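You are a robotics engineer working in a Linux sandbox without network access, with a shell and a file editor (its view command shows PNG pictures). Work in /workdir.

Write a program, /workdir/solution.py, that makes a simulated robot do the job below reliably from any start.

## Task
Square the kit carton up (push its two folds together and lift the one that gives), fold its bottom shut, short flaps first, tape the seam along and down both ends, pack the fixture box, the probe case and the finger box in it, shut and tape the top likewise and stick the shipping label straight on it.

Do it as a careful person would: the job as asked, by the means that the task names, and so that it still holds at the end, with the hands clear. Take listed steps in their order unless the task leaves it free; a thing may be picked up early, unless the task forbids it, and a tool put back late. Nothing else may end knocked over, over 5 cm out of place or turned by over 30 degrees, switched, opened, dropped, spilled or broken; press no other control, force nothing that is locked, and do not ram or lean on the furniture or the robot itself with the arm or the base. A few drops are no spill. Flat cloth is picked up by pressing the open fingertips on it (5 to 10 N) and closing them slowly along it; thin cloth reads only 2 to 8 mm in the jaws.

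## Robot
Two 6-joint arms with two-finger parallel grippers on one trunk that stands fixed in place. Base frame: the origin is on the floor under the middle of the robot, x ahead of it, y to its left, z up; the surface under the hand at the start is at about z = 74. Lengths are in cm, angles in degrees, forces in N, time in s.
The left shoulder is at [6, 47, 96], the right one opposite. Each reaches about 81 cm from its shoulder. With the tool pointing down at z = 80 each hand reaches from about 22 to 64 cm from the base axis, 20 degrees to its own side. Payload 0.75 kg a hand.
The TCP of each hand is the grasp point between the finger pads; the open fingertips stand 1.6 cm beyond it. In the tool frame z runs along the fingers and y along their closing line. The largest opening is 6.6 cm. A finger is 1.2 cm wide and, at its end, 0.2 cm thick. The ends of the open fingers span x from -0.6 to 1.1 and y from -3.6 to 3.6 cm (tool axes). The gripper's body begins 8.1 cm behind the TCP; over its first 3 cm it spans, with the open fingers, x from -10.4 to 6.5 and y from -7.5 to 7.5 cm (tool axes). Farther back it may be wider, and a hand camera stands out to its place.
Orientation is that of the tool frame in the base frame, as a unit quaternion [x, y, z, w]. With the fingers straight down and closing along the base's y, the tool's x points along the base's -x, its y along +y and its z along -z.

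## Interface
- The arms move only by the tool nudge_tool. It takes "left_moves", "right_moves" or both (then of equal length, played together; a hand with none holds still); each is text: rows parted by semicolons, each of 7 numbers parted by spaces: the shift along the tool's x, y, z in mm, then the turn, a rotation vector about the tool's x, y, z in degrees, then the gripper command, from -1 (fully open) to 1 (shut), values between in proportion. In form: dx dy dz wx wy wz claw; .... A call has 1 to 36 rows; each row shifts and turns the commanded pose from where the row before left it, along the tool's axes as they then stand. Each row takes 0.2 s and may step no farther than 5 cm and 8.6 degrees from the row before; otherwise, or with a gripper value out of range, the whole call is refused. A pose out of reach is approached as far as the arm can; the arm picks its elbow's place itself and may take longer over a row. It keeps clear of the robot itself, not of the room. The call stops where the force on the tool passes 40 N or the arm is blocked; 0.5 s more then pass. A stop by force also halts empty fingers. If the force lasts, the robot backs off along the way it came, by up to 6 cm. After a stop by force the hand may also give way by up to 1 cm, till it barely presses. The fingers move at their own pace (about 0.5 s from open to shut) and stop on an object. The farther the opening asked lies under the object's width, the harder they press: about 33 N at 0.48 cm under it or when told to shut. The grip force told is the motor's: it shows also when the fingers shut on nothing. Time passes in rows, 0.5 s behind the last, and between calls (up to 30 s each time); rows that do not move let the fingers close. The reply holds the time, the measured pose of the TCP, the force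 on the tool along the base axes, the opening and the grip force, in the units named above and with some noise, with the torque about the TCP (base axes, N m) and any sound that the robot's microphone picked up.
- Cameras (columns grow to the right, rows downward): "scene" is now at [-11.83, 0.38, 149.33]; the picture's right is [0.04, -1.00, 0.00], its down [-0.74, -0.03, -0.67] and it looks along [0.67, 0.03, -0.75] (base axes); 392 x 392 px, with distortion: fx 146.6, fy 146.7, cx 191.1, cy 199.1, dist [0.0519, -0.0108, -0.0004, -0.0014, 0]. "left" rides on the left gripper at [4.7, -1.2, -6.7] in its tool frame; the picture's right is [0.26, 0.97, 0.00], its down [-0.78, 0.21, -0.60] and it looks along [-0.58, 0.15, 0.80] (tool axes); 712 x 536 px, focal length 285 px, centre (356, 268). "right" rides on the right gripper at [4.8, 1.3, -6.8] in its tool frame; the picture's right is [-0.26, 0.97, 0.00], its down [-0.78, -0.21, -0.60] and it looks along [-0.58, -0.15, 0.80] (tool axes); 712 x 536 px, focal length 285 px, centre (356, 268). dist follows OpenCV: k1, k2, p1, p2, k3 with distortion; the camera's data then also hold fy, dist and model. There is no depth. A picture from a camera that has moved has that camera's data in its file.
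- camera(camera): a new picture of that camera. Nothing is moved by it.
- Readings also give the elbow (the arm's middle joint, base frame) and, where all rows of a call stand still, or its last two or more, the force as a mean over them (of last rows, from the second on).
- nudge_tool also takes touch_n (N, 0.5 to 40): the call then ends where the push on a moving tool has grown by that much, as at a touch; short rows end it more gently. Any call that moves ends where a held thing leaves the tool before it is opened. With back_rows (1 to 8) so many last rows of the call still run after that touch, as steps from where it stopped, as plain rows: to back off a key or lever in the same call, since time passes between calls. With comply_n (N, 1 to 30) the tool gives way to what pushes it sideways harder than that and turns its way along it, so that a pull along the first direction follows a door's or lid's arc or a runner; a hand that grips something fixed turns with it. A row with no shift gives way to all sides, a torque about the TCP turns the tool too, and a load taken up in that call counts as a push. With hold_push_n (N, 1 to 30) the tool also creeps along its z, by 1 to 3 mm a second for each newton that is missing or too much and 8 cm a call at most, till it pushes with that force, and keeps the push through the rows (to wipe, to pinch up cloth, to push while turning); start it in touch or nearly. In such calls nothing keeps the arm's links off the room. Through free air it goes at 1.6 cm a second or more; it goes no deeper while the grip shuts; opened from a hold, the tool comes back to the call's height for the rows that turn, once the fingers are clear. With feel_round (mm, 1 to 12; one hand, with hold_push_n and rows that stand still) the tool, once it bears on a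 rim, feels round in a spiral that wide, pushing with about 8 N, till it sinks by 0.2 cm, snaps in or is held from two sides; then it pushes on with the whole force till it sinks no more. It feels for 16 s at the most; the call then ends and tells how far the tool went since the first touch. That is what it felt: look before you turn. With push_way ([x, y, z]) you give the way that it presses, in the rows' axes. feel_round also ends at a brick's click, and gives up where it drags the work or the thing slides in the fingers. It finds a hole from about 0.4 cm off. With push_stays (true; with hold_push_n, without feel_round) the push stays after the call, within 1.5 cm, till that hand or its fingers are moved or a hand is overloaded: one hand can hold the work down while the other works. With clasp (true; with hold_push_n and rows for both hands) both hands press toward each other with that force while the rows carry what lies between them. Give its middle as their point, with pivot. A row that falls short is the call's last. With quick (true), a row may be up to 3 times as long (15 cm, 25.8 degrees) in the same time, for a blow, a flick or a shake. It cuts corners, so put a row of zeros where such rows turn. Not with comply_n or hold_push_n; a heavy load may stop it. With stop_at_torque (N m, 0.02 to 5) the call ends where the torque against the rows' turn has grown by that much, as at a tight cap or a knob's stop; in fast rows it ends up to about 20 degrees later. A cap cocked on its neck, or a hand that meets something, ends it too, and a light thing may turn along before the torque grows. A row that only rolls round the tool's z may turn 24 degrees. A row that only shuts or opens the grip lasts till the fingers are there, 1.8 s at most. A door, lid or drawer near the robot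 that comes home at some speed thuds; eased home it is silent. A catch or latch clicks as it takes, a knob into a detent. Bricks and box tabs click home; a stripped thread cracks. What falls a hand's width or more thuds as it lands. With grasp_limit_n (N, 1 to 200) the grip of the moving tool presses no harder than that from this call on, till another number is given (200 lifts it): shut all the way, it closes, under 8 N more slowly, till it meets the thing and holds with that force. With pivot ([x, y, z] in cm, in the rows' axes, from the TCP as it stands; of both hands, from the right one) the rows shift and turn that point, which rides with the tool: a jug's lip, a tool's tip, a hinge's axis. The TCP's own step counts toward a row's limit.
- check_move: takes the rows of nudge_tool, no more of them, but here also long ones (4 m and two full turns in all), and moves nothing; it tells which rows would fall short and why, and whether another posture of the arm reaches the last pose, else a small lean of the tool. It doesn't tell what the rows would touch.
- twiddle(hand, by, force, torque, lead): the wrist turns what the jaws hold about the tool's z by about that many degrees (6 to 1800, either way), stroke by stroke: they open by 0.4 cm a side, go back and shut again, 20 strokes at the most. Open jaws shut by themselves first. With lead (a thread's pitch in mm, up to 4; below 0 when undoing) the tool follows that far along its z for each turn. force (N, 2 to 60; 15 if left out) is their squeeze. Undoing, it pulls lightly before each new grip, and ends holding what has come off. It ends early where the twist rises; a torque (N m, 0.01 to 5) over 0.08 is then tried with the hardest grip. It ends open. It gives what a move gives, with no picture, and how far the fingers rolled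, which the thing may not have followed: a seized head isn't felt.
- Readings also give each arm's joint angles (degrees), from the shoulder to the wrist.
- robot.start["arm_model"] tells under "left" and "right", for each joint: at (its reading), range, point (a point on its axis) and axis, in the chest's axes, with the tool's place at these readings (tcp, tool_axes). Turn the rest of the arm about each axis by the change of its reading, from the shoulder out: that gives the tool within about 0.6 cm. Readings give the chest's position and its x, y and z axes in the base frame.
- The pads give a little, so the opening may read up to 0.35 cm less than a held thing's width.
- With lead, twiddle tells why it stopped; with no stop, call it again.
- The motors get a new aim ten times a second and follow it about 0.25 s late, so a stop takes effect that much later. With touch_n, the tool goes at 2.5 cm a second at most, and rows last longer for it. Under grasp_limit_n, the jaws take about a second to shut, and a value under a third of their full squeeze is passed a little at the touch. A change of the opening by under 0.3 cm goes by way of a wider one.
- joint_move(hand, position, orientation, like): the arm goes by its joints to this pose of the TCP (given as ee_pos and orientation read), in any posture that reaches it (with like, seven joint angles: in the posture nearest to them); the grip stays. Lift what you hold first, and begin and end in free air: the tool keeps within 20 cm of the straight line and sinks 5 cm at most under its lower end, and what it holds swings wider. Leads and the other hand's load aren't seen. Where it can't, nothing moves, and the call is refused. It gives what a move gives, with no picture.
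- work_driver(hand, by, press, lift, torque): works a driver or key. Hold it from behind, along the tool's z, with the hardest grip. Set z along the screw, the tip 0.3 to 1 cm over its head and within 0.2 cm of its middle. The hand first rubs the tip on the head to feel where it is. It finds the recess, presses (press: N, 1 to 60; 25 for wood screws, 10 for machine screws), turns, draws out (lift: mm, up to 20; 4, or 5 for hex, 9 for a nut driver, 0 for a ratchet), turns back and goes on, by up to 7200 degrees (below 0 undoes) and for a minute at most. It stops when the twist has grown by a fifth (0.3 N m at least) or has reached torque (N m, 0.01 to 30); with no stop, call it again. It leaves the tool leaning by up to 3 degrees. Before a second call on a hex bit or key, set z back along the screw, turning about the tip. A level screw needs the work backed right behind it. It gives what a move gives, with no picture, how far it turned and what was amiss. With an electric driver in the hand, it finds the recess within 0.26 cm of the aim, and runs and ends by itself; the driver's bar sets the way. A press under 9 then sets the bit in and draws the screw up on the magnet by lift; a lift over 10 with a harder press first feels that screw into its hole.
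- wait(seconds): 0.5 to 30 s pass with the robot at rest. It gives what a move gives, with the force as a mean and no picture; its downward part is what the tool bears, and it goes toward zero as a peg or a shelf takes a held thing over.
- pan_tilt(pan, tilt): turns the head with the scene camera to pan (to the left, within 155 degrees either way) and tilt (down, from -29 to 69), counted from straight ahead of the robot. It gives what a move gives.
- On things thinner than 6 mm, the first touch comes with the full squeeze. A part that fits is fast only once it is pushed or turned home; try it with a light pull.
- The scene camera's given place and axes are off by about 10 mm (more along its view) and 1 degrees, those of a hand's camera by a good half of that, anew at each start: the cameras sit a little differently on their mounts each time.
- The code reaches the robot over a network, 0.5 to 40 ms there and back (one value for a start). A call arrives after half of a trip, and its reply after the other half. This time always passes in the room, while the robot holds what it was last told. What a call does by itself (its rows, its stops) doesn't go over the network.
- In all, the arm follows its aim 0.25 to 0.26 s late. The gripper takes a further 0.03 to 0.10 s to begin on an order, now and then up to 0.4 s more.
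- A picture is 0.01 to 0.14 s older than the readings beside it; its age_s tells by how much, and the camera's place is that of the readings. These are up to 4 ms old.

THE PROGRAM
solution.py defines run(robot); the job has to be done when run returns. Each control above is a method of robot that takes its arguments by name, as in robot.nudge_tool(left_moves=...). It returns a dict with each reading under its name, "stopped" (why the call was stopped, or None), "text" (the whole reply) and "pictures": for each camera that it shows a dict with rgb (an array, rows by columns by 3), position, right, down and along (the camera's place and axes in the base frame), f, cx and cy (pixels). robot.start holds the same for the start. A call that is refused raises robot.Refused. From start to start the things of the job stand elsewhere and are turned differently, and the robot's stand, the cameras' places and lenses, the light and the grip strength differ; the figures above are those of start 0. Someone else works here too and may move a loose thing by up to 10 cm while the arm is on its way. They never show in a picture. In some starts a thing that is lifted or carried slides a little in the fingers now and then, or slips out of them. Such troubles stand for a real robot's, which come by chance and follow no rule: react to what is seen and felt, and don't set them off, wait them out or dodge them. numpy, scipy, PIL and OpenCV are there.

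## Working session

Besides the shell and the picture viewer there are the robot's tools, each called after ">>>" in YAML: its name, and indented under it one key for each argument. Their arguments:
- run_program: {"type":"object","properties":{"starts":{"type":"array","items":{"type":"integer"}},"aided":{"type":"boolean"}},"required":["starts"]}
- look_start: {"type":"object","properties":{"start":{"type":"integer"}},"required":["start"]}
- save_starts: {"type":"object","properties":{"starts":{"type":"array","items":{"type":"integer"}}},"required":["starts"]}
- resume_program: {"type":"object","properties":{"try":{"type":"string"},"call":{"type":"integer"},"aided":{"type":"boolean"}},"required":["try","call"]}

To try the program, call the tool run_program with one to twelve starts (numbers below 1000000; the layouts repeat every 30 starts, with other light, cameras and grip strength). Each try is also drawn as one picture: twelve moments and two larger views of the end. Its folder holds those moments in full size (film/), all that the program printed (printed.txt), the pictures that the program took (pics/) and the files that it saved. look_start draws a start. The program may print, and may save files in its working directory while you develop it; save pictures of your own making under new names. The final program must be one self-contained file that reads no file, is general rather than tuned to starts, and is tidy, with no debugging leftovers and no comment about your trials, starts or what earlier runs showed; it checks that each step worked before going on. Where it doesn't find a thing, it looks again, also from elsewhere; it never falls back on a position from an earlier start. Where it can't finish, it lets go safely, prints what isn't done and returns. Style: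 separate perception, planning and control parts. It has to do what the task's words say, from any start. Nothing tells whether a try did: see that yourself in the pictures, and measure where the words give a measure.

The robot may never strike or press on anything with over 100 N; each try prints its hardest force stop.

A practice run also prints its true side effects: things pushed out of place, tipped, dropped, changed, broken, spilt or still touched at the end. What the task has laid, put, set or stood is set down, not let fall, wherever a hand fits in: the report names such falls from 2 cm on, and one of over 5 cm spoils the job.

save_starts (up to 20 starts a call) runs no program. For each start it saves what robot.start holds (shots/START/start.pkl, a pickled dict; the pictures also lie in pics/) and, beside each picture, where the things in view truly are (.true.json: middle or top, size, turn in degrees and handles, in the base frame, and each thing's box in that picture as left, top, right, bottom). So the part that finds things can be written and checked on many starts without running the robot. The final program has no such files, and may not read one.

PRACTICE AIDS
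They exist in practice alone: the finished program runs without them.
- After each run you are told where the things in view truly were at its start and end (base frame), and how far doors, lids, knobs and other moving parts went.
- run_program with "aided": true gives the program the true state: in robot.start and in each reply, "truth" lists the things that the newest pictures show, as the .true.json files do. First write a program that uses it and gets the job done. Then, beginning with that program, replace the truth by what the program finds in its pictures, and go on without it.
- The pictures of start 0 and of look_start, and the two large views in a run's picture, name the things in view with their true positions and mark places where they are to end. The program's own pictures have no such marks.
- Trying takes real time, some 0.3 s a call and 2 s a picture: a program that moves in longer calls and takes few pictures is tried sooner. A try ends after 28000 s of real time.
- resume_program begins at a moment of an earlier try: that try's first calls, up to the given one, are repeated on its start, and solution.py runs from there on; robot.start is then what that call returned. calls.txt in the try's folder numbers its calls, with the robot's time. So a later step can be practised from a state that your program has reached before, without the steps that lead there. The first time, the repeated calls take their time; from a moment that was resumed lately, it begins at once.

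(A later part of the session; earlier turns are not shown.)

```bash
cd /workdir && cat src/p5_carton.py src/p7_pack.py
```

```text
# ======================================================================================
# Planning: handling the carton
# ======================================================================================

WORK_PLACE = on_table(45, -6)
TURNING_PLACES = {1: WORK_PLACE, 2: on_table(40, -4), 3: on_table(37, -1)}  # where each quarter turn ends
TAPING_PLACES = {BOTTOM_UP: on_table(39.5, -9, 17), UPRIGHT: on_table(39, -12, 17)}
HEEL, TOE = np.array([0.6, 0, 1.6]), np.array([-0.6, 0, 1.6])  # the fingertips' edges on and off the camera's side
KNUCKLE = np.array([-0.75, 0, 1.1])  # on the fingers' edge, a little above the toe
HELD_LENGTH = HALF_LENGTH + CARD


def square_up(m, carton, ready):
    """Squeezes the carton's two folds together, so that the right one rises, and carries it to the work place."""
    def hands(angle, force, place, dip=74, lift=0):
        low = np.array([0, HALF_LENGTH, CARD])
        high = low + rot(X, -lift) @ [0, -2 * HALF_LENGTH - 2 * HALF_WIDTH * cos(angle), 2 * HALF_WIDTH * sin(angle)]
        squeeze = force * place[:3, :3] @ unit(high - low)
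        fold = low + [0, 1.2 * sin(dip) + angle / 90 * CARD, np.interp(angle, [20, 40], [-CARD, -0.1])]
        left = place @ tip_at(fold, pointing(-90, dip), HEEL)
        right = place @ tip_at(high + 0.3 * Z, pointing(90, np.interp(angle, [20, 90], [78, 92])), KNUCKLE)
        return (left, squeeze * [1, 1, 0] - np.interp(angle, [0, 20, 40], [4, 3, 0]) * Z), (right, -squeeze)
    first = FLAT if carton.shear < 6 else min(carton.shear, 45)
    floor = carton.place @ frame(HALF_WIDTH * cos(carton.shear) * Y)  # under the wall that lies on the table
    (left, _), (right, _), along = *hands(first, 0, floor), floor[:3, 1]
    for arm in m.arms.values():
        m.set_opening(arm, OPEN_WIDTH)
    m.travel(22, left=shifted(left, 2 * (Z - along)), right=shifted(right, 2 * (Z + along)))  # clear of things beside it
    ready()
    m.move(shifted(left, 2 * Z + 0.8 * along), shifted(right, 2 * Z - along), step=0.8)
    m.move((shifted(left, 0.6 * along), -3 * Z), shifted(right, -0.6 * along), step=0.5)
    m.move(*hands(first, 10, floor), step=0.3)
    for angle, force in ((FLAT, 22), (6, 22), (12, 20), (20, 16), (30, 12), (45, 7)):
        if angle >= first:
            m.move(*hands(angle, force, floor), step=0.3 if angle < 25 else 0.8, turn=3)
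    m.play(hands(45, 4, floor, 74, 2), hands(50, 4, WORK_PLACE, 40, 2),
           *[hands(angle, 3, WORK_PLACE, 38, 1) for angle in (65, 80, 90)], step=0.8, turn=3)


def lock_square(m):
    """Holds the squared carton down and starts a short flap, whose edges then keep the walls from springing back."""
    def finger(angle, gap=0.0):
        turn = rot(Z, -angle)
        point = [-SHORT_HINGE, -HALF_LENGTH, HALF_WIDTH] + turn @ [-5.5, -0.6 - gap, 0]
        return WORK_PLACE @ tip_at(point, pointing(70, 25)), turn @ (3 * Y * (gap == 0))
    left, right = m.left, m.right
    m.go(right, (about(apply(right.goal, KNUCKLE), X, -20) @ right.goal, right.push), step=0.5, turn=3)
    m.go(right, (right.goal, Y - 10 * Z), rest=1)
    press = WORK_PLACE @ tip_at([0, 7.5, 2 * (HALF_WIDTH + CARD) - 0.2], pointing(-90, 50), HEEL)
    m.go(left, [shifted(left.goal, [0, 2, 3]), shifted(left.goal, [0, 4, 20]), shifted(press, 2 * Z)], step=2)
    m.go(left, (press, -14 * Z), step=0.5, rest=1)
    m.go(right, shifted(right.goal, [0, -2, 4]), step=1)
    fold = [finger(0, 2)] + [finger(angle) for angle in range(0, 81, 10)]
    m.set_opening(right, 0)
    m.travel(22, right=[finger(0, 4)] + fold)
    m.go(right, fold, step=0.8)
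    m.go(right, [finger(40, 1), finger(10, 5)], step=1.5)
    m.go(left, shifted(left.goal, 3 * Z), step=1)
    return Carton(WORK_PLACE, LYING, 84, (0, 0, 0, 43))


def quarter_turn(m, carton, ready):
    """Clasps the carton by its ends, tips it away from the robot and sets it down."""
    def hands(share, gap=0.0, lift=0.0):
        angle = 90 * share
        height = carton.middle * cos(angle) + turned.middle * sin(angle) + lift
        middle = shifted(between(carton.place, turned.place, share), height * Z)
        body = middle @ frame(R=rot(Y, angle))
        return [(body @ tip_at([x, side * (HELD_LENGTH + gap), z], rot(Y, roll) @ pointing(-90 * side, 33), TOE),
                 -side * middle[:3, 1] * (8 if gap == 0 else 0)) for side in (1, -1)]
    turned = replace(carton, place=TURNING_PLACES[carton.turns + 1], turns=carton.turns + 1)
    x, z, roll = (-2.7, 3.8, -65) if turned.turns == UPRIGHT else (-1.2, 1.2, -45)  # the hands keep above the loose things
    stages = [hands(0, 3), hands(0, 0.5), hands(0), hands(0)] + [hands(k / 10, lift=1.5) for k in range(11)]
    stages += [hands(1, lift=0.25), hands(1, 0.3), hands(1, 3)]
    m.set_opening(m.left, 0)
    m.set_opening(m.right, OPEN_WIDTH)
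    m.travel(carton.middle + 12, left=[stage[0] for stage in stages], right=[stage[1] for stage in stages])
    ready()
    m.play(*stages[1:4], step=0.6)
    m.play(*stages[4:-3], step=1.5, turn=4)
    m.play(*stages[-3:], step=0.5)
    return turned


def spread_flaps(m, carton, ready):
    """Bends the upper long flaps outward, out of the hands' way."""
    def hands(angle, radius=6.3, gap=0.0, moment=0.0):
        stage = []
        for side in (1, -1):
            turn = rot(Y, side * angle)
            point = [side * HALF_WIDTH, 0, carton.middle + LONG_HINGE] + turn @ [-side * (0.5 + gap), 0, radius]
            stage.append((carton.place @ tip_at(point, pointing(-80 * side, 56)),
                          carton.place[:3, :3] @ turn @ X * side * moment / radius))
        return stage
    stages = [hands(0, 11, 2), hands(0, gap=2), hands(0, moment=10)] + [hands(angle, moment=40) for angle in (12, 25, 40)]
    stages += [hands(20), hands(10, gap=1.5), hands(0, 11, 2)]
    for arm in m.arms.values():
        m.set_opening(arm, 0)
    m.travel(carton.lid + 13, left=[stage[0] for stage in stages], right=[stage[1] for stage in stages])
    ready()
    m.play(*stages[1:6], step=0.8)
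    m.play(*stages[6:], step=1.5)
    return carton.folded(-14, 0)


def fold_short_flaps(m, carton, ready):
    """Bends the upper short flaps right in, so that they spring back no farther than level, and carries the carton on.

    The walls wedge the bent flaps; a squeeze toward the carton's two sharp corners frees them.
    """
    def outside(lean, depth, gap=0.0, force=0.0, down=0.0, skew=0.0, at=carton.place):
        return [(at @ tip_at([side * skew, side * (HELD_LENGTH + gap), hinge - depth],
                             rot(X, -side * lean) @ pointing(0, 90), [0, side * OPEN_WIDTH / 2, 1.6]),
                 at[:3, :3] @ [-side * force * skew / HALF_LENGTH, -side * force, -down]) for side in (1, -1)]

    def inside(lean, force):
        return [(carton.place @ tip_at([0, side * (HALF_LENGTH - CARD), hinge],
                                       rot(X, -side * lean) @ pointing(0, 90), [0, -side * OPEN_WIDTH / 2, -3.4]),
                 side * force * carton.place[:3, 1]) for side in (1, -1)]
    hinge, target, corner = carton.middle + SHORT_HINGE, TAPING_PLACES[carton.turns], 2.5 * (carton.turns - 2)
    bend = [outside(45, 1.5, 6.5), outside(45, 1.5, 2, 6), outside(45, 1.5, 0, 10), outside(30, 1.8, 0, 5, 3),
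            outside(30, 5.8, 0.3, 0, 5), inside(22, 7), inside(14, 10)]
    for arm in m.arms.values():
        m.set_opening(arm, OPEN_WIDTH)
    m.travel(hinge + FLAP + 5, left=[stage[0] for stage in bend], right=[stage[1] for stage in bend])
    ready()
    m.play(*bend[1:], step=0.8, turn=3)
    bent = all(np.linalg.norm(arm.off_goal()) < 2.5 for arm in m.arms.values())
    m.play(inside(22, 0), outside(30, 5.8, 1.2), outside(30, 1, 1.2), outside(35, 1.3, 1.2, skew=corner), step=1.5)
    if not bent:
        raise Failure("a short flap would not bend in")
    m.play(*[outside(35, 1.3, 0, force, 1, corner) for force in (3, 6, 10)], step=0.4, rest=2)
    m.play(outside(30, 1.5, 0, 5, skew=corner), outside(30, 1.3, 0, 5, skew=corner, at=target), step=0.8, turn=3)
    m.play(outside(30, 1.5, 0.5, skew=corner, at=target), outside(35, 1.5, 2, skew=corner, at=target),
           outside(35, -3, 6, at=target), step=1, turn=3)
    return replace(carton, place=target).folded(np.mean(carton.upper[:2]), 92)


def fold_long_flaps(m, carton, ready):
    """The right hand folds the near long flap; the left backs the carton, folds the far one and then holds both."""
    def on_flap(side, angle, radius, y, gap, moment):
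        turn = rot(Y, -side * angle)
        force = (gap == 0) * np.interp(angle, [0, 12, 90], [0.2, 0.8, 1]) * moment / radius
        point = [side * HALF_WIDTH, y, carton.middle + LONG_HINGE] + turn @ [side * (CARD + gap), 0, radius]
        return point, place[:3, :3] @ turn @ X * -side * force

    def near(angle, gap=0.0, moment=45):
        point, force = on_flap(-1, max(angle, near_rest), 6.3, -0.5, gap, moment)
        return place @ tip_at(point, pointing(0, 50), TOE if angle < 50 else HEEL), force

    def far(angle, gap=0.0, moment=50, radius=5.4, y=9, dip=50):
        point, force = on_flap(1, max(angle, far_rest), radius, y, gap, moment)
        return place @ tip_at(point, pointing(-90, dip), HEEL + [0, OPEN_WIDTH / 2, 0]), force

    def backing(angle, gap=0.0):
        return far(angle, gap, 45, 6.3, 1.5, 46)
    place, (near_rest, far_rest) = carton.place, carton.upper[:2]
    for arm in m.arms.values():
        m.set_opening(arm, OPEN_WIDTH)
    m.travel(carton.lid + 15, left=[backing(far_rest, 3.5), backing(14), far(far_rest, 1), far(45), far(90)],
             right=[near(near_rest, 2), near(45), near(90)])
    ready()
    angles = ((near_rest, far_rest), (near_rest + 12, far_rest + 8), (25, 14), (35, 14), (45, 12), (55, 8), (70, 3))
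    m.play(*[(backing(b), near(a)) for a, b in angles], (backing(0, 1), near(80)), (backing(far_rest / 2, 2), near(90)), step=0.7)
    m.move(far(far_rest / 2, 1), near(90, moment=80), step=1.5)
    m.go(m.left, [far(angle) for angle in range(0, 91, 10)] + [far(90, moment=85)], step=0.7, rest=1)
    shut = all(arm.off_goal()[2] < 1.2 for arm in m.arms.values())
    m.go(m.right, [shifted(m.right.goal, 3 * Z), shifted(m.right.goal, place[:3, :3] @ [-2, -6, 8])], step=1.5)
    if not shut:
        raise Failure("a long flap would not go down")
    return carton.folded(90, 92)


# ======================================================================================
# Planning: packing and labelling
# ======================================================================================

RIM = 2 * LONG_HINGE + CARD / 2 + FLAP  # the height of the open upright carton
LABEL_OFFSET = -4.2  # from the seam


class Berth:
    """Where a box goes in the carton, by which hand, and how that hand leans to keep clear of the flaps."""

    def __init__(self, box, hand, x, level, heading, dip, lean):
        self.box, self.hand = box, hand
        width, height = box.size[1:]
        self.grip = tip_at([0, 0, max(0.8, height - 2.4) - height / 2], pointing(0, dip))
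        self.rest = frame([x, 0, level + height / 2], rot(Z, heading))
        self.entry = frame([x, 0, level + width / 2 * abs(sin(lean))], rot(Y, lean) @ rot(Z, heading)) @ frame(height / 2 * Z)


BERTHS = [Berth(PROBE_CASE, "left", -2.9, FLOOR, -90, 80, 15),
          Berth(FINGER_BOX, "right", 2.9, FLOOR, 90, 80, -15),
          Berth(FIXTURE_BOX, "left", 2.4, FLOOR + FINGER_BOX.size[2], 0, 72, 0)]
HAND_BODY = np.array([[x, y, z] for xs, ys, zs in (((-3, 3), (-7.5, 0, 7.5), (-8, -11)), ((-10.4,), (-2.2, 2.2), (-9, -13.5)),
                                                   ((6.5,), (-1.5, 1.5), (-7, -9.5)), ((-3.3, 2.8), (-5.6, 5.6), (-6,)),
                                                   ((0,), (-3.6, 3.6), (1.6,))) for x in xs for y in ys for z in zs])


def clearance(pose, carton):
    """How far the open hand keeps from the walls and flaps of the open upright carton, be it inside or outside."""
    x, y, z = apply(inv(carton.place) @ pose, HAND_BODY).T
    flare = -np.tan(np.radians(np.where(x < 0, *carton.upper[:2]))) * np.clip(z - carton.lid, 0, FLAP)
    depth = np.minimum(HALF_WIDTH + flare - abs(x), HALF_LENGTH - abs(y))
    return np.maximum(depth if carton.holds(pose[:3, 3]) else -depth - CARD, z - RIM).min()


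def box_grasp(arm, berth, box, carton):
    """The best pose from which to grip a box: from either end, and leaning sideways where reach or room ask for it."""
    def merit(choice):
        lean, pose = choice
        reach = max(min(arm.margin(q), arm.margin(arm.inverse(shifted(pose, 7 * Z), q))) * (1 if q[4] > 0 else 0.3)
                    for q in arm.postures(pose))
        return min(15, reach, 10 * clearance(pose, carton)) - abs(lean) / 3
    return max(((lean, box @ frame(R=rot(Z, flip) @ rot(X, lean)) @ berth.grip)
                for flip in (0, 180) for lean in (0, 8, -8, 16, -16, 24, -24)), key=merit)[1]


def pack_box(m, berth, grasp, carton):
    """Picks a box up from a viewpoint over it and sets it in its berth."""
    def check_hold():
        if abs(arm.width - berth.box.size[1]) > 0.7:
            raise Failure(f"the {berth.box.name} isn't in the jaws")
    arm = m.arms[berth.hand]
    down = carton.place @ berth.entry @ berth.grip
    above = shifted(down, (TABLE + RIM + 5.5 - down[2, 3]) * Z)
    m.go(arm, shifted(grasp, 12 * Z if carton.holds(grasp[:3, 3]) else 6 * Z), step=2)
    m.settle(arm)
    m.go(arm, grasp, step=0.8)
    m.grip(arm, 0)
    check_hold()
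    m.go(arm, shifted(grasp, 6 * Z), step=1.5)
    m.travel(above[2, 3] - TABLE, **{arm.name: [above, down]})
    m.go(arm, shifted(down, 2 * Z), step=1.5)
    m.go(arm, shifted(down, 0.1 * Z), step=0.5, rest=1)
    check_hold()
    m.grip(arm, berth.box.size[1] + 0.9)
    m.go(arm, shifted(down, 4 * Z), step=1)
    m.go(arm, above, step=2)


def label_pinch(label, back=0.0, up=0.0):
    """The hand's pose at the label's free end, the jaws over and under it."""
    return label @ tip_at([1.2 - LABEL.size[0] / 2 - back, 0, up], pointing(0, 22, -90))


def peel_label(m, label):
    arm = m.left
    m.set_opening(arm, 2.5)
    m.travel(12, left=[label_pinch(label, 5, 1), label_pinch(label)])
    m.go(arm, label_pinch(label, 2.5), step=1)
    m.settle(arm, within=0.1)
    m.go(arm, label_pinch(label), step=0.7)
    m.settle(arm)
    m.grip(arm, 0)
    m.go(arm, [label_pinch(label, *way) for way in ((1.4, 0.3), (3.4, 1), (6.4, 2), (10.4, 3), (12.4, 8))], step=0.7)


def lay_label(m, carton):
    """Lowers the label's hanging end on the near flap, lays the rest down and draws the finger out from under it."""
    def at(y, z):
        return carton.place @ tip_at([LABEL_OFFSET, y, carton.lid + z], pointing(-90, 22, -90))
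    arm = m.left
    m.travel(carton.lid + 12, left=[at(2.5, 8), at(4.2, 0.6)])
    m.go(arm, at(2.5, 6.5), step=1)
    m.settle(arm, within=0.1)
    m.go(arm, [at(2.6, 5.1), at(3.3, 3.9), at(3.9, 2.1), at(4.2, 0.6)], step=0.5)
    m.grip(arm, 1.0)
    m.go(arm, [at(5.2, 1), at(6.5, 1), at(8, 1.1), at(10, 3)], step=0.4)
    m.go(arm, at(12, 8), step=1.5)


def rub_label(m, carton, label):
    """The left hand holds the carton while the right one strokes the label from its middle to both ends."""
    def finger(x, up=0.0):
        point = apply(label, [x, 0, 0])
        return (tip_at([*point[:2], TABLE + carton.lid + up], carton.place[:3, :3] @ pointing(90, 70), HEEL), -6 * Z * (up == 0))
    hold = carton.place @ tip_at([5.5, 9, carton.lid], pointing(-110, 45), HEEL)
    m.set_opening(m.left, 0)
    m.set_opening(m.right, 3.5)
    m.travel(carton.lid + 10, left=[shifted(hold, 3 * Z), hold], right=[finger(0, 3), finger(5), finger(-5)])
    m.go(m.left, (hold, -14 * Z), step=0.6)
    for end in (5.2, -5.2):
        m.go(m.right, [finger(0, 1.5), finger(0), finger(end), finger(end, 1.5)], step=0.6)
    m.move(shifted(hold, 5 * Z), finger(-5, 5), step=1.5)
```

```bash
cd /workdir && cat src/p8_job.py src/dev.py; cat mk.sh res.sh
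```

```text
# ======================================================================================
# Planning: the job
# ======================================================================================

HOME = np.array([35.0, -18, 117, 0, 71, 0])  # clear of the work and of the head's view
SURVEY = {  # postures well above the table that tell the joints' offsets apart
    "left": [[52, 52, 40, 34, 90, 110], [64, 0, 116, -46, 30, 48], [74, 34, 58, -28, 106, -38], [44, 32, 76, -20, 82, -94],
             [38, 52, 46, 42, 70, -84], [14, -30, 154, 62, 46, -138], [-10, 2, 110, 52, 76, -116]],
    "right": [[20, -24, 144, 72, 24, -42], [-6, 32, 90, 46, 88, -118], [-18, -14, 152, 54, 66, -154], [64, 26, 90, -22, 88, -34],
              [60, -12, 124, -48, 26, 30], [60, 48, 48, -40, 84, 62], [42, 42, 46, 30, 108, 74]]}
SAFE_HEIGHT = 30.0  # over the table, and over the carton however it stands


class Job:
    """The steps of the job. Each looks first, checks its result, and can be begun again after a failure."""

    def __init__(self, robot):
        self.m = Motion(robot)
        self.sight = Sight(self.m)
        self.carton = None
        self.gun = None  # while the gun is in hand: where it lay, and the hand's pose on it

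    def steps(self):
        def shut(end):
            return [(f"fold the {end}'s short flaps", self.shut_short_flaps), (f"shut and tape the {end}", self.seal)]
        return [("find the carton", self.survey), ("square the carton up", self.square),
                ("stand it bottom up", lambda: self.turn_to(BOTTOM_UP)), *shut("bottom"),
                ("turn it over", lambda: self.turn_to(UPRIGHT)), ("spread its flaps", self.open_top),
                *[(f"pack the {berth.box.name}", lambda berth=berth: self.pack(berth)) for berth in BERTHS],
                *shut("top"), ("stick the label on", self.stick_label), ("rub the label down", self.smooth_label),
                ("withdraw the hands", self.go_home)]

    # Looking

    def go_home(self, hands=HANDS):
        for name in hands:
            self.m.set_opening(self.m.arms[name], OPEN_WIDTH)
        self.m.travel(SAFE_HEIGHT, **{name: self.m.arms[name].forward(HOME) for name in hands})

    def locate_carton(self, hands=HANDS, others=()):
        """Looks at the carton from the sides; it should be as last known, or else like one of the others. Gives the views."""
        m = self.m
        for dip in (72, 62, 80):
            middle, paths = shifted(self.carton.place, self.carton.middle * Z)[:3, 3], {}
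            for arm in (m.arms[name] for name in hands):
                m.set_opening(arm, OPEN_WIDTH)
                paths[arm.name] = self.sight.viewpoint(arm, middle, pointing(heading_of(middle - arm.shoulder) - 10 * arm.side, dip), 40)
            m.travel(SAFE_HEIGHT, **paths)
            views = [self.sight.view(name) for name in hands]
            carton, share = fit_carton(views, [self.carton, *others])
            if share > 0.7:
                self.carton = carton
                return views
            self.go_home(hands)
            carton, share = fit_carton([self.sight.view("scene")], [self.carton, *others], 14)
            self.carton = carton if share > 0.7 else self.carton
        raise Failure("the carton doesn't look as it should")

    def confirm_carton(self):
        """Makes sure, with the hands about to touch it, that the carton hasn't been moved."""
        seen, share = fit_carton([self.sight.view("scene")], [self.carton], 14)
        if share > 0.7 and distance(seen.place, self.carton.place)[0] > 2:
            self.carton = seen
            raise Failure("the carton has been moved")

    def lookouts(self, arm):
        """Views of a hand's side of the table: from the head, and then from the hand as it sweeps over it."""
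        self.go_home([arm.name])
        yield self.sight.view("scene")
        for x, y in ((42, 30), (54, 24), (54, 42), (34, 42), (34, 18), (54, 8)):
            target = np.array([x, arm.side * y, TABLE])
            self.m.travel(SAFE_HEIGHT, **{arm.name: self.sight.viewpoint(arm, target, pointing(heading_of(target - arm.shoulder), 80), 40)})
            yield self.sight.view(arm.name)

    def approach(self, arm, thing, axes_for, away):
        """Finds a thing outside the carton and looks at it from near by until two looks agree. Gives its pose."""
        def allowed(points):
            return ~self.carton.holds(points)
        for view in self.lookouts(arm):
            pose, score = find_thing(view, thing, [43, 26 * arm.side, thing.height], (21, 30), allowed)
            for _ in range(3 if score > SEEN else 0):
                self.m.travel(RIM + 6, **{arm.name: self.sight.viewpoint(arm, pose[:3, 3], axes_for(pose), away)})
                seen, score = find_thing(self.sight.view(arm.name), thing, pose[:3, 3], (11, 11), allowed)
                if score > SEEN / 2 and agree(thing, seen, pose, 1.5):
                    return seen
                if score < SEEN:
                    break
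                pose = seen
        raise Failure(f"the {thing.name} isn't to be found")

    # Steps

    def survey(self):
        """Finds the flat carton, and calibrates arms and cameras on it."""
        m = self.m
        for arm in m.arms.values():
            m.jump(arm, arm.angles)
        m.move(m.left.swing_to(HOME), m.right.swing_to(HOME))
        for pan, tilt in ((0, 56), (15, 48), (-15, 48), (0, 48)):
            views = [self.sight.view("scene")]
            flat = find_flat_carton(views[0])
            if flat:
                break
            m.call("pan_tilt", pan=pan, tilt=tilt)
        else:
            raise Failure("no flat carton is to be seen")
        for arm in m.arms.values():
            for posture in SURVEY[arm.name]:
                m.go(arm, arm.swing_to(np.array(posture, float)), rest=2)
                views.append(self.sight.view(arm.name))
            m.go(arm, arm.swing_to(HOME))
        self.carton, shares = calibrate(views + [self.sight.view("scene")], flat)
        for arm in m.arms.values():
            m.jump(arm, arm.angles)
        if len(shares) < 12 or min(shares[0], shares[-1], np.percentile(shares, 15)) < 0.6:
            raise Failure("the views of the flat carton don't agree")

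    def square(self):
        if self.carton.shear > FLAT:
            self.locate_carton(others=self.half_open())
        square_up(self.m, self.carton, self.confirm_carton)
        self.carton = lock_square(self.m)
        self.locate_carton(others=self.half_open())
        if self.carton.shear < 76:
            raise Failure("the carton hasn't stayed square")

    def half_open(self):
        return [Carton(self.carton.place @ frame(-7 * Y), LYING, shear) for shear in (FLAT, 30)]

    def turn_to(self, turns):
        while self.carton.turns < turns:
            before = self.carton
            self.carton = quarter_turn(self.m, before, self.confirm_carton)
            self.locate_carton(others=[before])
            if self.carton.turns == before.turns:
                raise Failure("the carton hasn't turned")

    def open_top(self):
        self.carton = spread_flaps(self.m, self.carton, self.confirm_carton)
        self.locate_carton()
        if max(self.carton.upper[:2]) > -7:
            raise Failure("the long flaps haven't stayed apart")

    def shut_short_flaps(self):
        self.carton = fold_short_flaps(self.m, self.carton, self.confirm_carton)
        self.locate_carton()

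    def seal(self):
        """Folds the upper long flaps and tapes the seam."""
        m = self.m
        self.carton = fold_long_flaps(m, self.carton, self.confirm_carton)
        self.locate_carton(["right"])
        gun = self.approach(m.right, GUN, lambda pose: (pose @ GUN_GRIP)[:3, :3], 32)
        grasp_gun(m, gun)
        self.gun = gun, GUN_GRIP
        raise_gun(m, gun, self.carton)
        held, score = search(self.sight.view("left"), HELD_GUN, m.right.pose @ inv(GUN_GRIP) @ frame(GUN_HOLD), [1.2, 0, 1, 0, 30, 0])
        if score < SEEN:
            raise Failure("the tape gun isn't seen in the hand")
        self.gun = gun, frame(GUN_HOLD) @ inv(held) @ m.right.pose
        lay_tape(m, self.carton, self.gun[1])
        return_gun(m, *self.gun)
        self.gun = None
        views = self.locate_carton(others=[self.carton.folded(45, 92)])
        if min(tape_shows(views, self.carton)) < 0.7:
            raise Failure("the tape doesn't cover the seam and both ends")

    def pack(self, berth):
        m, arm, box = self.m, self.m.arms[berth.hand], berth.box
        pose = self.approach(arm, box, lambda pose: box_grasp(arm, berth, pose, self.carton)[:3, :3], 24)
        pack_box(m, berth, box_grasp(arm, berth, pose, self.carton), self.carton)
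        self.locate_carton()
        self.go_home()

    def stick_label(self):
        m = self.m
        label = self.approach(m.left, LABEL, lambda pose: pose[:3, :3] @ pointing(0, 60, -90), 22)
        peel_label(m, label)
        lay_label(m, self.carton)

    def smooth_label(self):
        views = self.locate_carton()
        middle = apply(self.carton.place, [0, 0, self.carton.lid])
        label, score = max((find_thing(view, LABEL, middle, (9, 9)) for view in views), key=lambda found: found[1])
        if score < SEEN:
            raise Failure("the label isn't on the carton")
        rub_label(self.m, self.carton, label)

    # Failures

    def let_go(self):
        """Frees the hands from whatever they touch or hold."""
        m = self.m
        for arm in m.arms.values():
            arm.restart()
        m.move(**{arm.name: shifted(arm.goal, 4 * Z - 2 * arm.goal[:3, 2]) for arm in m.arms.values()}, step=1)
        if self.gun:
            m.go(m.right, m.right.raised(m.right.goal, TABLE + self.carton.lid + 24), step=1.5)
            return_gun(m, *self.gun)
            self.gun = None
        m.move(**{arm.name: arm.raised(arm.goal, TABLE + SAFE_HEIGHT) for arm in m.arms.values()}, step=2)
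        for arm in m.arms.values():
            m.jump(arm, arm.angles)


def run(robot):
    job = Job(robot)
    steps = job.steps()
    for done, (name, step) in enumerate(steps):
        for tries_left in (2, 1, 0):
            try:
                step()
                break
            except Failure as failure:
                print(f"Trying to {name}: {failure}.")
                job.let_go()
                if not tries_left:
                    print("Not done: " + "; ".join(name for name, _ in steps[done:]) + ".")
                    return
    print("The carton is packed, taped and labelled.")

import pickle,base64,sys,time,zlib,traceback
np.set_printoptions(precision=2, suppress=True, linewidth=200)
LOG=open('log.txt','w')
def log(*a): print(*a,file=LOG,flush=True)
VERBOSE=set();SPLIT=set();SHOOT=();STOP=None;TRIES=9
class Spy:
    def __init__(s,robot): s.robot=robot;s.start=robot.start;s.n=0;s.truth=robot.start.get('truth',[]);s.Refused=robot.Refused;s.pics=[];s.job=None;s.t=0
    def __getattr__(s,name):
        def f(**a):
            r=getattr(s.robot,name)(**a);s.n+=1;s.truth=r.get('truth',s.truth);s.t=r.get('t',s.t);s.gf=r.get('right_grasp_force',0) or getattr(s,'gf',0);m=s.job.m
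            if name=='camera':
                p=dict(r['pictures'][a['camera']]);p['rgb']=cv2.imencode('.jpg',p['rgb'],[1,97,cv2.IMWRITE_JPEG_SAMPLING_FACTOR,cv2.IMWRITE_JPEG_SAMPLING_FACTOR_444])[1]
                c=s.job.sight.cameras[a['camera']]
                s.pics.append(dict(n=s.n,cam=a['camera'],pic=p,truth=s.truth,pose={h:x.pose for h,x in m.arms.items()},motors={h:x.motors for h,x in m.arms.items()},carton=s.job.carton and s.job.carton.__dict__,cal=(c.grey,c.mount,c.arm and c.arm.offset,c.arm and c.arm.lean),by=[f.name for f in traceback.extract_stack()][-5:-3]))
            for l in r['text'].split('\n'):
                k=l.split(':')[0]
                if l and not (k.startswith(('left_','right_','chest','head','truth','taken','stops so')) or k=='t' or 'joints allow' in k): log('   #%d !'%s.n,l[:170])
            return r
        return f
    def T(s,name):
        for t in s.truth:
            if t['name']==name: return t
    def angles(s):
        o=[]
        for t in sorted(s.truth,key=lambda t:t['name']):
            if 'now' in t and t['name'][:3]=='kit' and (abs(t['now'])>.5) and t['name'][11:] not in ('back wall','right wall'): o.append('%s=%.0f'%(''.join(w[0] for w in t['name'].split()[2:] if w!='flap'),t['now']))
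        f,b=s.T('kit carton'),s.T('kit carton back wall')
        if f and b: o.append('%s'%((np.array(f['centre'])+b['centre'])/2).round(1))
        return ' '.join(o)
def show(m,tag='',hands=HANDS):
    o='#%d %s'%(m.robot.n,tag)
    for h in hands:
        a=m.arms[h];P=a.pose
        o+=' %s p%s e%s %.0fd F%s w%.1f'%(h[0],P[:3,3].round(1),a.off_goal(a.contact).round(1),distance(P,a.goal)[1],a.force.round().astype(int),a.width)
    log('    ',' '.join(o.split()),'|',m.robot.angles())
ARM_MODEL={'left': {'at': [35.4, 6.08, 0.0, 98.85, 0.0, 76.32, 35.24], 'range': [[-175.0, 175.0], [-104.0, 70.0], [0.0, 0.0], [2.0, 178.0], [-175.0, 175.0], [-105.0, 126.0], [-175.0, 175.0]], 'point': [[6.0, 47.0, -4.8], [6.0, 47.0, 0.0], [6.0, 47.0, 0.0], [13.42, 41.73, 29.2], [29.17, 30.53, 24.05], [37.05, 24.94, 21.47], [36.86, 25.07, 11.0]], 'axis': [[0.0, 0.0, -1.0], [0.5793, 0.8151, 0.0], [0.0, 0.0, 0.0], [0.5793, 0.8151, 0.0], [-0.7876, 0.5597, 0.2577], [0.5793, 0.8151, -0.0001], [0.0178, -0.0126, 0.9998]], 'slides': [False, False, False, False, False, False, False], 'tcp': [36.7, 25.19, 1.5], 'tool_axes': [[-0.9999, 0.0019, 0.0171], [0.0021, 0.9999, 0.0125], [-0.017, 0.0126, -0.9998]]}, 'right': {'at': [53.34, 23.82, 0.0, 73.41, 0.01, 84.13, 53.1], 'range': [[-175.0, 175.0], [-104.0, 70.0], [0.0, 0.0], [2.0, 178.0], [-175.0, 175.0], [-105.0, 126.0], [-175.0, 175.0]], 'point': [[6.0, -47.0, -4.81], [6.0, -47.0, 0.0], [6.0, -47.0, 0.0], [16.49, -32.91, 25.04], [28.33, -16.99, 22.52], [34.25, -9.03, 21.26], [34.1, -9.23, 10.79]], 'axis': [[0.0, 0.0, 1.0], [-0.8022, 0.597, 0.0], [0.0, 0.0, 0.0], [-0.8022, 0.597, 0.0], [0.5923, 0.7959, -0.1259], [-0.8022, 0.597, 0.0002], [-0.0144, -0.019, -0.9997]], 'slides': [False, False, False, False, False, False, False], 'tcp': [33.97, -9.41, 1.29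], 'tool_axes': [[-0.9999, -0.0034, 0.0137], [-0.0036, 0.9998, -0.019], [-0.0136, -0.019, -0.9997]]}}
def hand_points(width=6.6):
    P=[]
    for s in (-1,1):
        for z,x0,x1,t in ((1.6,-.6,.6,.2),(-1,-1.5,1.4,.9),(-3.5,-2.4,2.1,1.6),(-6,-3.3,2.8,2.3),(-8,-3,3,2.3)):
            P+=[[x,s*(width/2+y),z] for x in (x0,x1) for y in (0,t)]
    box=lambda xs,ys,zs:[[x,y,z] for x in xs for y in ys for z in zs]
    P+=box((-3,3),(-7.5,-3.7,0,3.7,7.5),(-11,-8))+box((-10.4,-6),(-2.2,2.2),(-13.5,-9))+box((4,6.5),(-1.5,1.5),(-9.5,-7))+box((-3,3),(-3,3),(-14,-17,-20,-23))
    return np.array(P,float)
def arm_points(a,q,width=6.6):
    T,p,_=a.chain(q);L=np.array([p[i]+(p[j]-p[i])*s for i,j in ((1,2),(2,4)) for s in np.linspace(0,1,11)])
    Hp=hand_points(width)
    if a.load[0]>3: Hp=np.r_[Hp,apply(inv(GUN_GRIP),[[x,y,z] for x,y in ((15,-6),(15,-3),(11,-6),(7,-5.5),(3,-4.6),(8.7,1),(3.3,6.2),(-2,1)) for z in (-2.9,2.9)]+[[x,y,z] for x in (-15.3,-12,-9,-6) for y in (-2.7,-.6) for z in (-1.5,1.5)])]
    return np.r_[apply(T,Hp),L],np.r_[np.zeros(len(Hp)),np.full(len(L),3.5)]
def audit(m,trace):
    """trace: list of (qL,wL,qR,wR) per row"""
    o=[];tr=trace
    for k,a in enumerate((m.left,m.right)):
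        Q=np.array([t[2*k] for t in tr])
        if abs(Q-Q[0]).max()<1e-6: continue
        mg=[a.margin(q) for q in Q];i=int(np.argmin(mg));st=abs(np.diff(Q,axis=0)).max()
        if mg[i]<4 or st>25: o.append('%s margin %.0f at %s step %.0f'%(a.name,mg[i],Q[i].round(),st))
        z=min((arm_points(a,t[2*k],t[2*k+1])[0][20*2:20*2+52,2]).min() for t in tr)
        if z<75: o.append('%s body z %.1f'%(a.name,z))
    dm=99
    for t in tr:
        (P,r),(Q,s)=arm_points(m.left,t[0],t[1]),arm_points(m.right,t[2],t[3]);dm=min(dm,(np.linalg.norm(P[:,None]-Q,axis=2)-r[:,None]-s).min())
    if dm<2.5: o.append('arms %.1f apart'%dm)
    if o: log('   AUDIT #%d'%(m.robot.n+1),'; '.join(o))
_row=Arm.row
def _rowspy(a,goal,push):
    if not hasattr(a,'tr') or not a.tr: a.tr=[a.goal_angles]
    r=_row(a,goal,push);a.tr.append(a.goal_angles);return r
Arm.row=_rowspy
_call=Motion.call
def _callspy(m,control,**k):
    if control=='nudge_tool':
        T=[getattr(a,'tr',None) or [a.goal_angles] for a in (m.left,m.right)];w=[(1-a.claw)*3.3 for a in (m.left,m.right)]
        audit(m,[(T[0][min(i,len(T[0])-1)],w[0],T[1][min(i,len(T[1])-1)],w[1]) for i in range(max(map(len,T)))])
        m.left.tr=m.right.tr=None
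    return _call(m,control,**k)
Motion.call=_callspy

def wrapfn(name,after):
    f=globals()[name]
    def g(*a,**k):
        r=f(*a,**k);after(r,*a);return r
    globals()[name]=g
def cs(c): return ' '.join(('(%.1f %.1f) %.1f t%d sh%.0f %s %s'%(*c.place[:2,3],heading_of(c.place[:3,0]),c.turns,c.shear,np.round(c.bottom).astype(int),np.round(c.top).astype(int))).split())
SPY=[]
wrapfn('fit_carton',lambda r,V,G,*_:log('  #%d fit'%SPY[0].n,len(V),'%.2f'%r[1],*((cs(r[0]),'|',SPY[0].angles()) if V[0].camera.arm else ('scene',(inv(G[0].place)@r[0].place)[:2,3]))))
wrapfn('calibrate',lambda r,V,f:log('  cal',cs(r[0]),np.array(r[1]),'|',SPY[0].angles(),*[c.arm.offset for c in dict.fromkeys(v.camera for v in V) if c.arm]))
def _s(r,v,th,*a):
    if th is HELD_GUN: log('  held',(inv(a[0])@r[0])[:3,3],turn_of((inv(a[0])@r[0])[:3,:3]))
    t=SPY[0].T(th.name.replace('tape gun','red tape gun'))
    log('  #%d see'%SPY[0].n,th.name,'hand' if v.camera.arm else 'scene','%.2f'%r[1],r[0][:3,3].round(1),'%.0f t%.0f'%(heading_of(r[0][:3,0]),np.degrees(np.arccos(min(1,r[0][2,2])))),'|',t and (t['centre'],t['yaw'],t['tilt']))
wrapfn('search',_s)
wrapfn('tape_shows',lambda r,*a:log('  tape',np.array(r)))
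_move=Motion.move
def _movespy(m,left=None,right=None,**k):
    try: _move(m,left,right,**k)
    finally:
        st=[f.name for f in traceback.extract_stack()][:-1];st=[n for n in st if n not in('go','play','grip','_movespy','_playspy')]
        if 'gun' in VERBOSE and right is not None and m.right.load[0]: log('     #%d'%m.robot.n,gunline(m))
        elif st[-1] in VERBOSE: show(m,st[-1],[h for h,p in zip(HANDS,(left,right)) if p is not None])
Motion.move=_movespy
_play=Motion.play
def _playspy(m,*stages,**k):
    if traceback.extract_stack()[-2].name not in SPLIT: return _play(m,*stages,**k)
    for s in stages:
        _play(m,s,**k)
        for c in SHOOT: m.picture(c)
Motion.play=_playspy
def state(job,k,spy):
    return pickle.dumps(dict(n=spy.n,k=k,arms={h:{a:b for a,b in x.__dict__.items() if a!='tr'} for h,x in job.m.arms.items()},cams={h:{a:b for a,b in c.__dict__.items() if a!='arm'} for h,c in job.sight.cameras.items()},job={a:(b.__dict__ if a=='carton' and b else b) for a,b in job.__dict__.items() if a not in('m','sight')}))
_init=Job.__init__;_steps=Job.steps;_run=run
class Done(BaseException): pass
def _jobinit(job,spy):
    spy.job=job;job.first=0
    if not STATE: return _init(job,spy)
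    st=pickle.loads(base64.b64decode(STATE));spy.n=st['n'];real=spy.start;spy.start=dict(real,arm_model=ARM_MODEL,pictures={});_init(job,spy)
    for h,a in job.m.arms.items(): a.__dict__.update(st['arms'][h]);a.read(real)
    for h,d in st['cams'].items(): c=job.sight.cameras[h]=Camera.__new__(Camera);c.__dict__.update(d,arm=job.m.arms.get(h))
    job.__dict__.update(st['job']);job.carton=Carton(**st['job']['carton']);job.first=st['k']
def _stepsspy(job):
    spy=job.m.robot
    def w(k,name,f):
        def g():
            if STOP is not None and k>=STOP: open('ck_%d.pkl'%k,'wb').write(state(job,k,spy));log('END before',k,'call',spy.n);raise Done
            if k not in seen: open('ck_%d.pkl'%k,'wb').write(state(job,k,spy))
            seen.add(k);job.k=k;log('STEP',k,name,'call',spy.n,'t=%.0f'%spy.t)
            try: f()
            except Failure as e:
                log('FAIL',e);show(job.m);fails.append(1)
                if len(fails)>=TRIES: raise Done
                raise
        return g
    seen=set();fails=[]
    return [(n,w(k,n,f)) for k,(n,f) in enumerate(_steps(job))][job.first:]
Job.__init__=_jobinit;Job.steps=_stepsspy
def run(robot):
    spy=Spy(robot);SPY[:]=[spy]
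    try: _run(spy)
    except Done: pass
    finally: log('calls',spy.n,'t',spy.t,'cpu %.0f'%time.process_time());pickle.dump(spy.pics,open('pics.pkl','wb'))
def est_force(a):
    """force at the contact point, from the servo's deflection"""
    q=a.angles;aimq=a.inverse(a.lean@a.sent,a.goal_angles-a.offset);tau=np.radians(aimq-a.motors-a.lead(q,np.zeros(3)))*STIFFNESS
    T,p,ax=a.chain(q);J=np.cross(ax,apply(T,a.contact)-p)/100;W=1/np.radians(FRICTION)/STIFFNESS
    return np.linalg.lstsq(J*W[:,None],tau*W,rcond=None)[0]
def gunline(m):
    S=m.robot;t,f,b=S.T('red tape gun'),S.T('kit carton'),S.T('kit carton back wall');a=m.right;c=S.job.carton
    o='F%s w%.2f'%((c.place[:3,:3].T@est_force(a)).round(1),a.width)
    if S.job.gun:
        G=inv(c.place)@a.pose@inv(S.job.gun[1]);o+=' nom%s t%.0f'%((apply(G,ROLLER)-c.lid*Z).round(1),heading_of(-G[1:3,0]))
    if t and f and b:
        mid=(np.array(f['centre'])+b['centre'])/2;P=inv(on_table(*mid[:2],heading_of(c.place[:3,0])));C=apply(P,t['centre']);v=apply(P,t['handles'][0])-C
        tl=heading_of(v[1:])+np.degrees(np.arctan2(1.65,9.25));o+=' true%s t%.0f sw%.0f'%((C+gun_axes(tl)@ROLLER-c.lid*Z-2*v[0]*X*.76).round(1),tl,np.degrees(np.arcsin(v[0]/9.4)))
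    return o
_lay=lay_tape
def lay_tape(m,c,g):
    job=m.robot.job;open('ck_t.pkl','wb').write(state(job,job.k,m.robot));log('  CK t call',m.robot.n,'grip %.1f'%m.robot.gf)
    if 'gun' in VERBOSE: m.picture('scene')
    _lay(m,c,g)
#!/bin/bash
# mk.sh 'python settings' [checkpoint.pkl]   (dev build);  mk.sh final  (plain build)
cd /workdir
if [ "$1" = final ]; then cat src/p[0-9]*.py > solution.py; else
if [ -n "$2" ]; then ST="STATE='$(base64 -w0 $2)'"; else ST="STATE=None"; fi
(cat src/p[0-9]*.py src/dev.py; echo "$ST"; echo "$1") > solution.py; fi
python3 -m py_compile solution.py
#!/bin/bash
# see log only
cd /workdir; R=$(./last.sh); echo $R; cat $R/log.txt | cut -c1-${1:-200} | uniq; tail -n 5 $R/printed.txt
```

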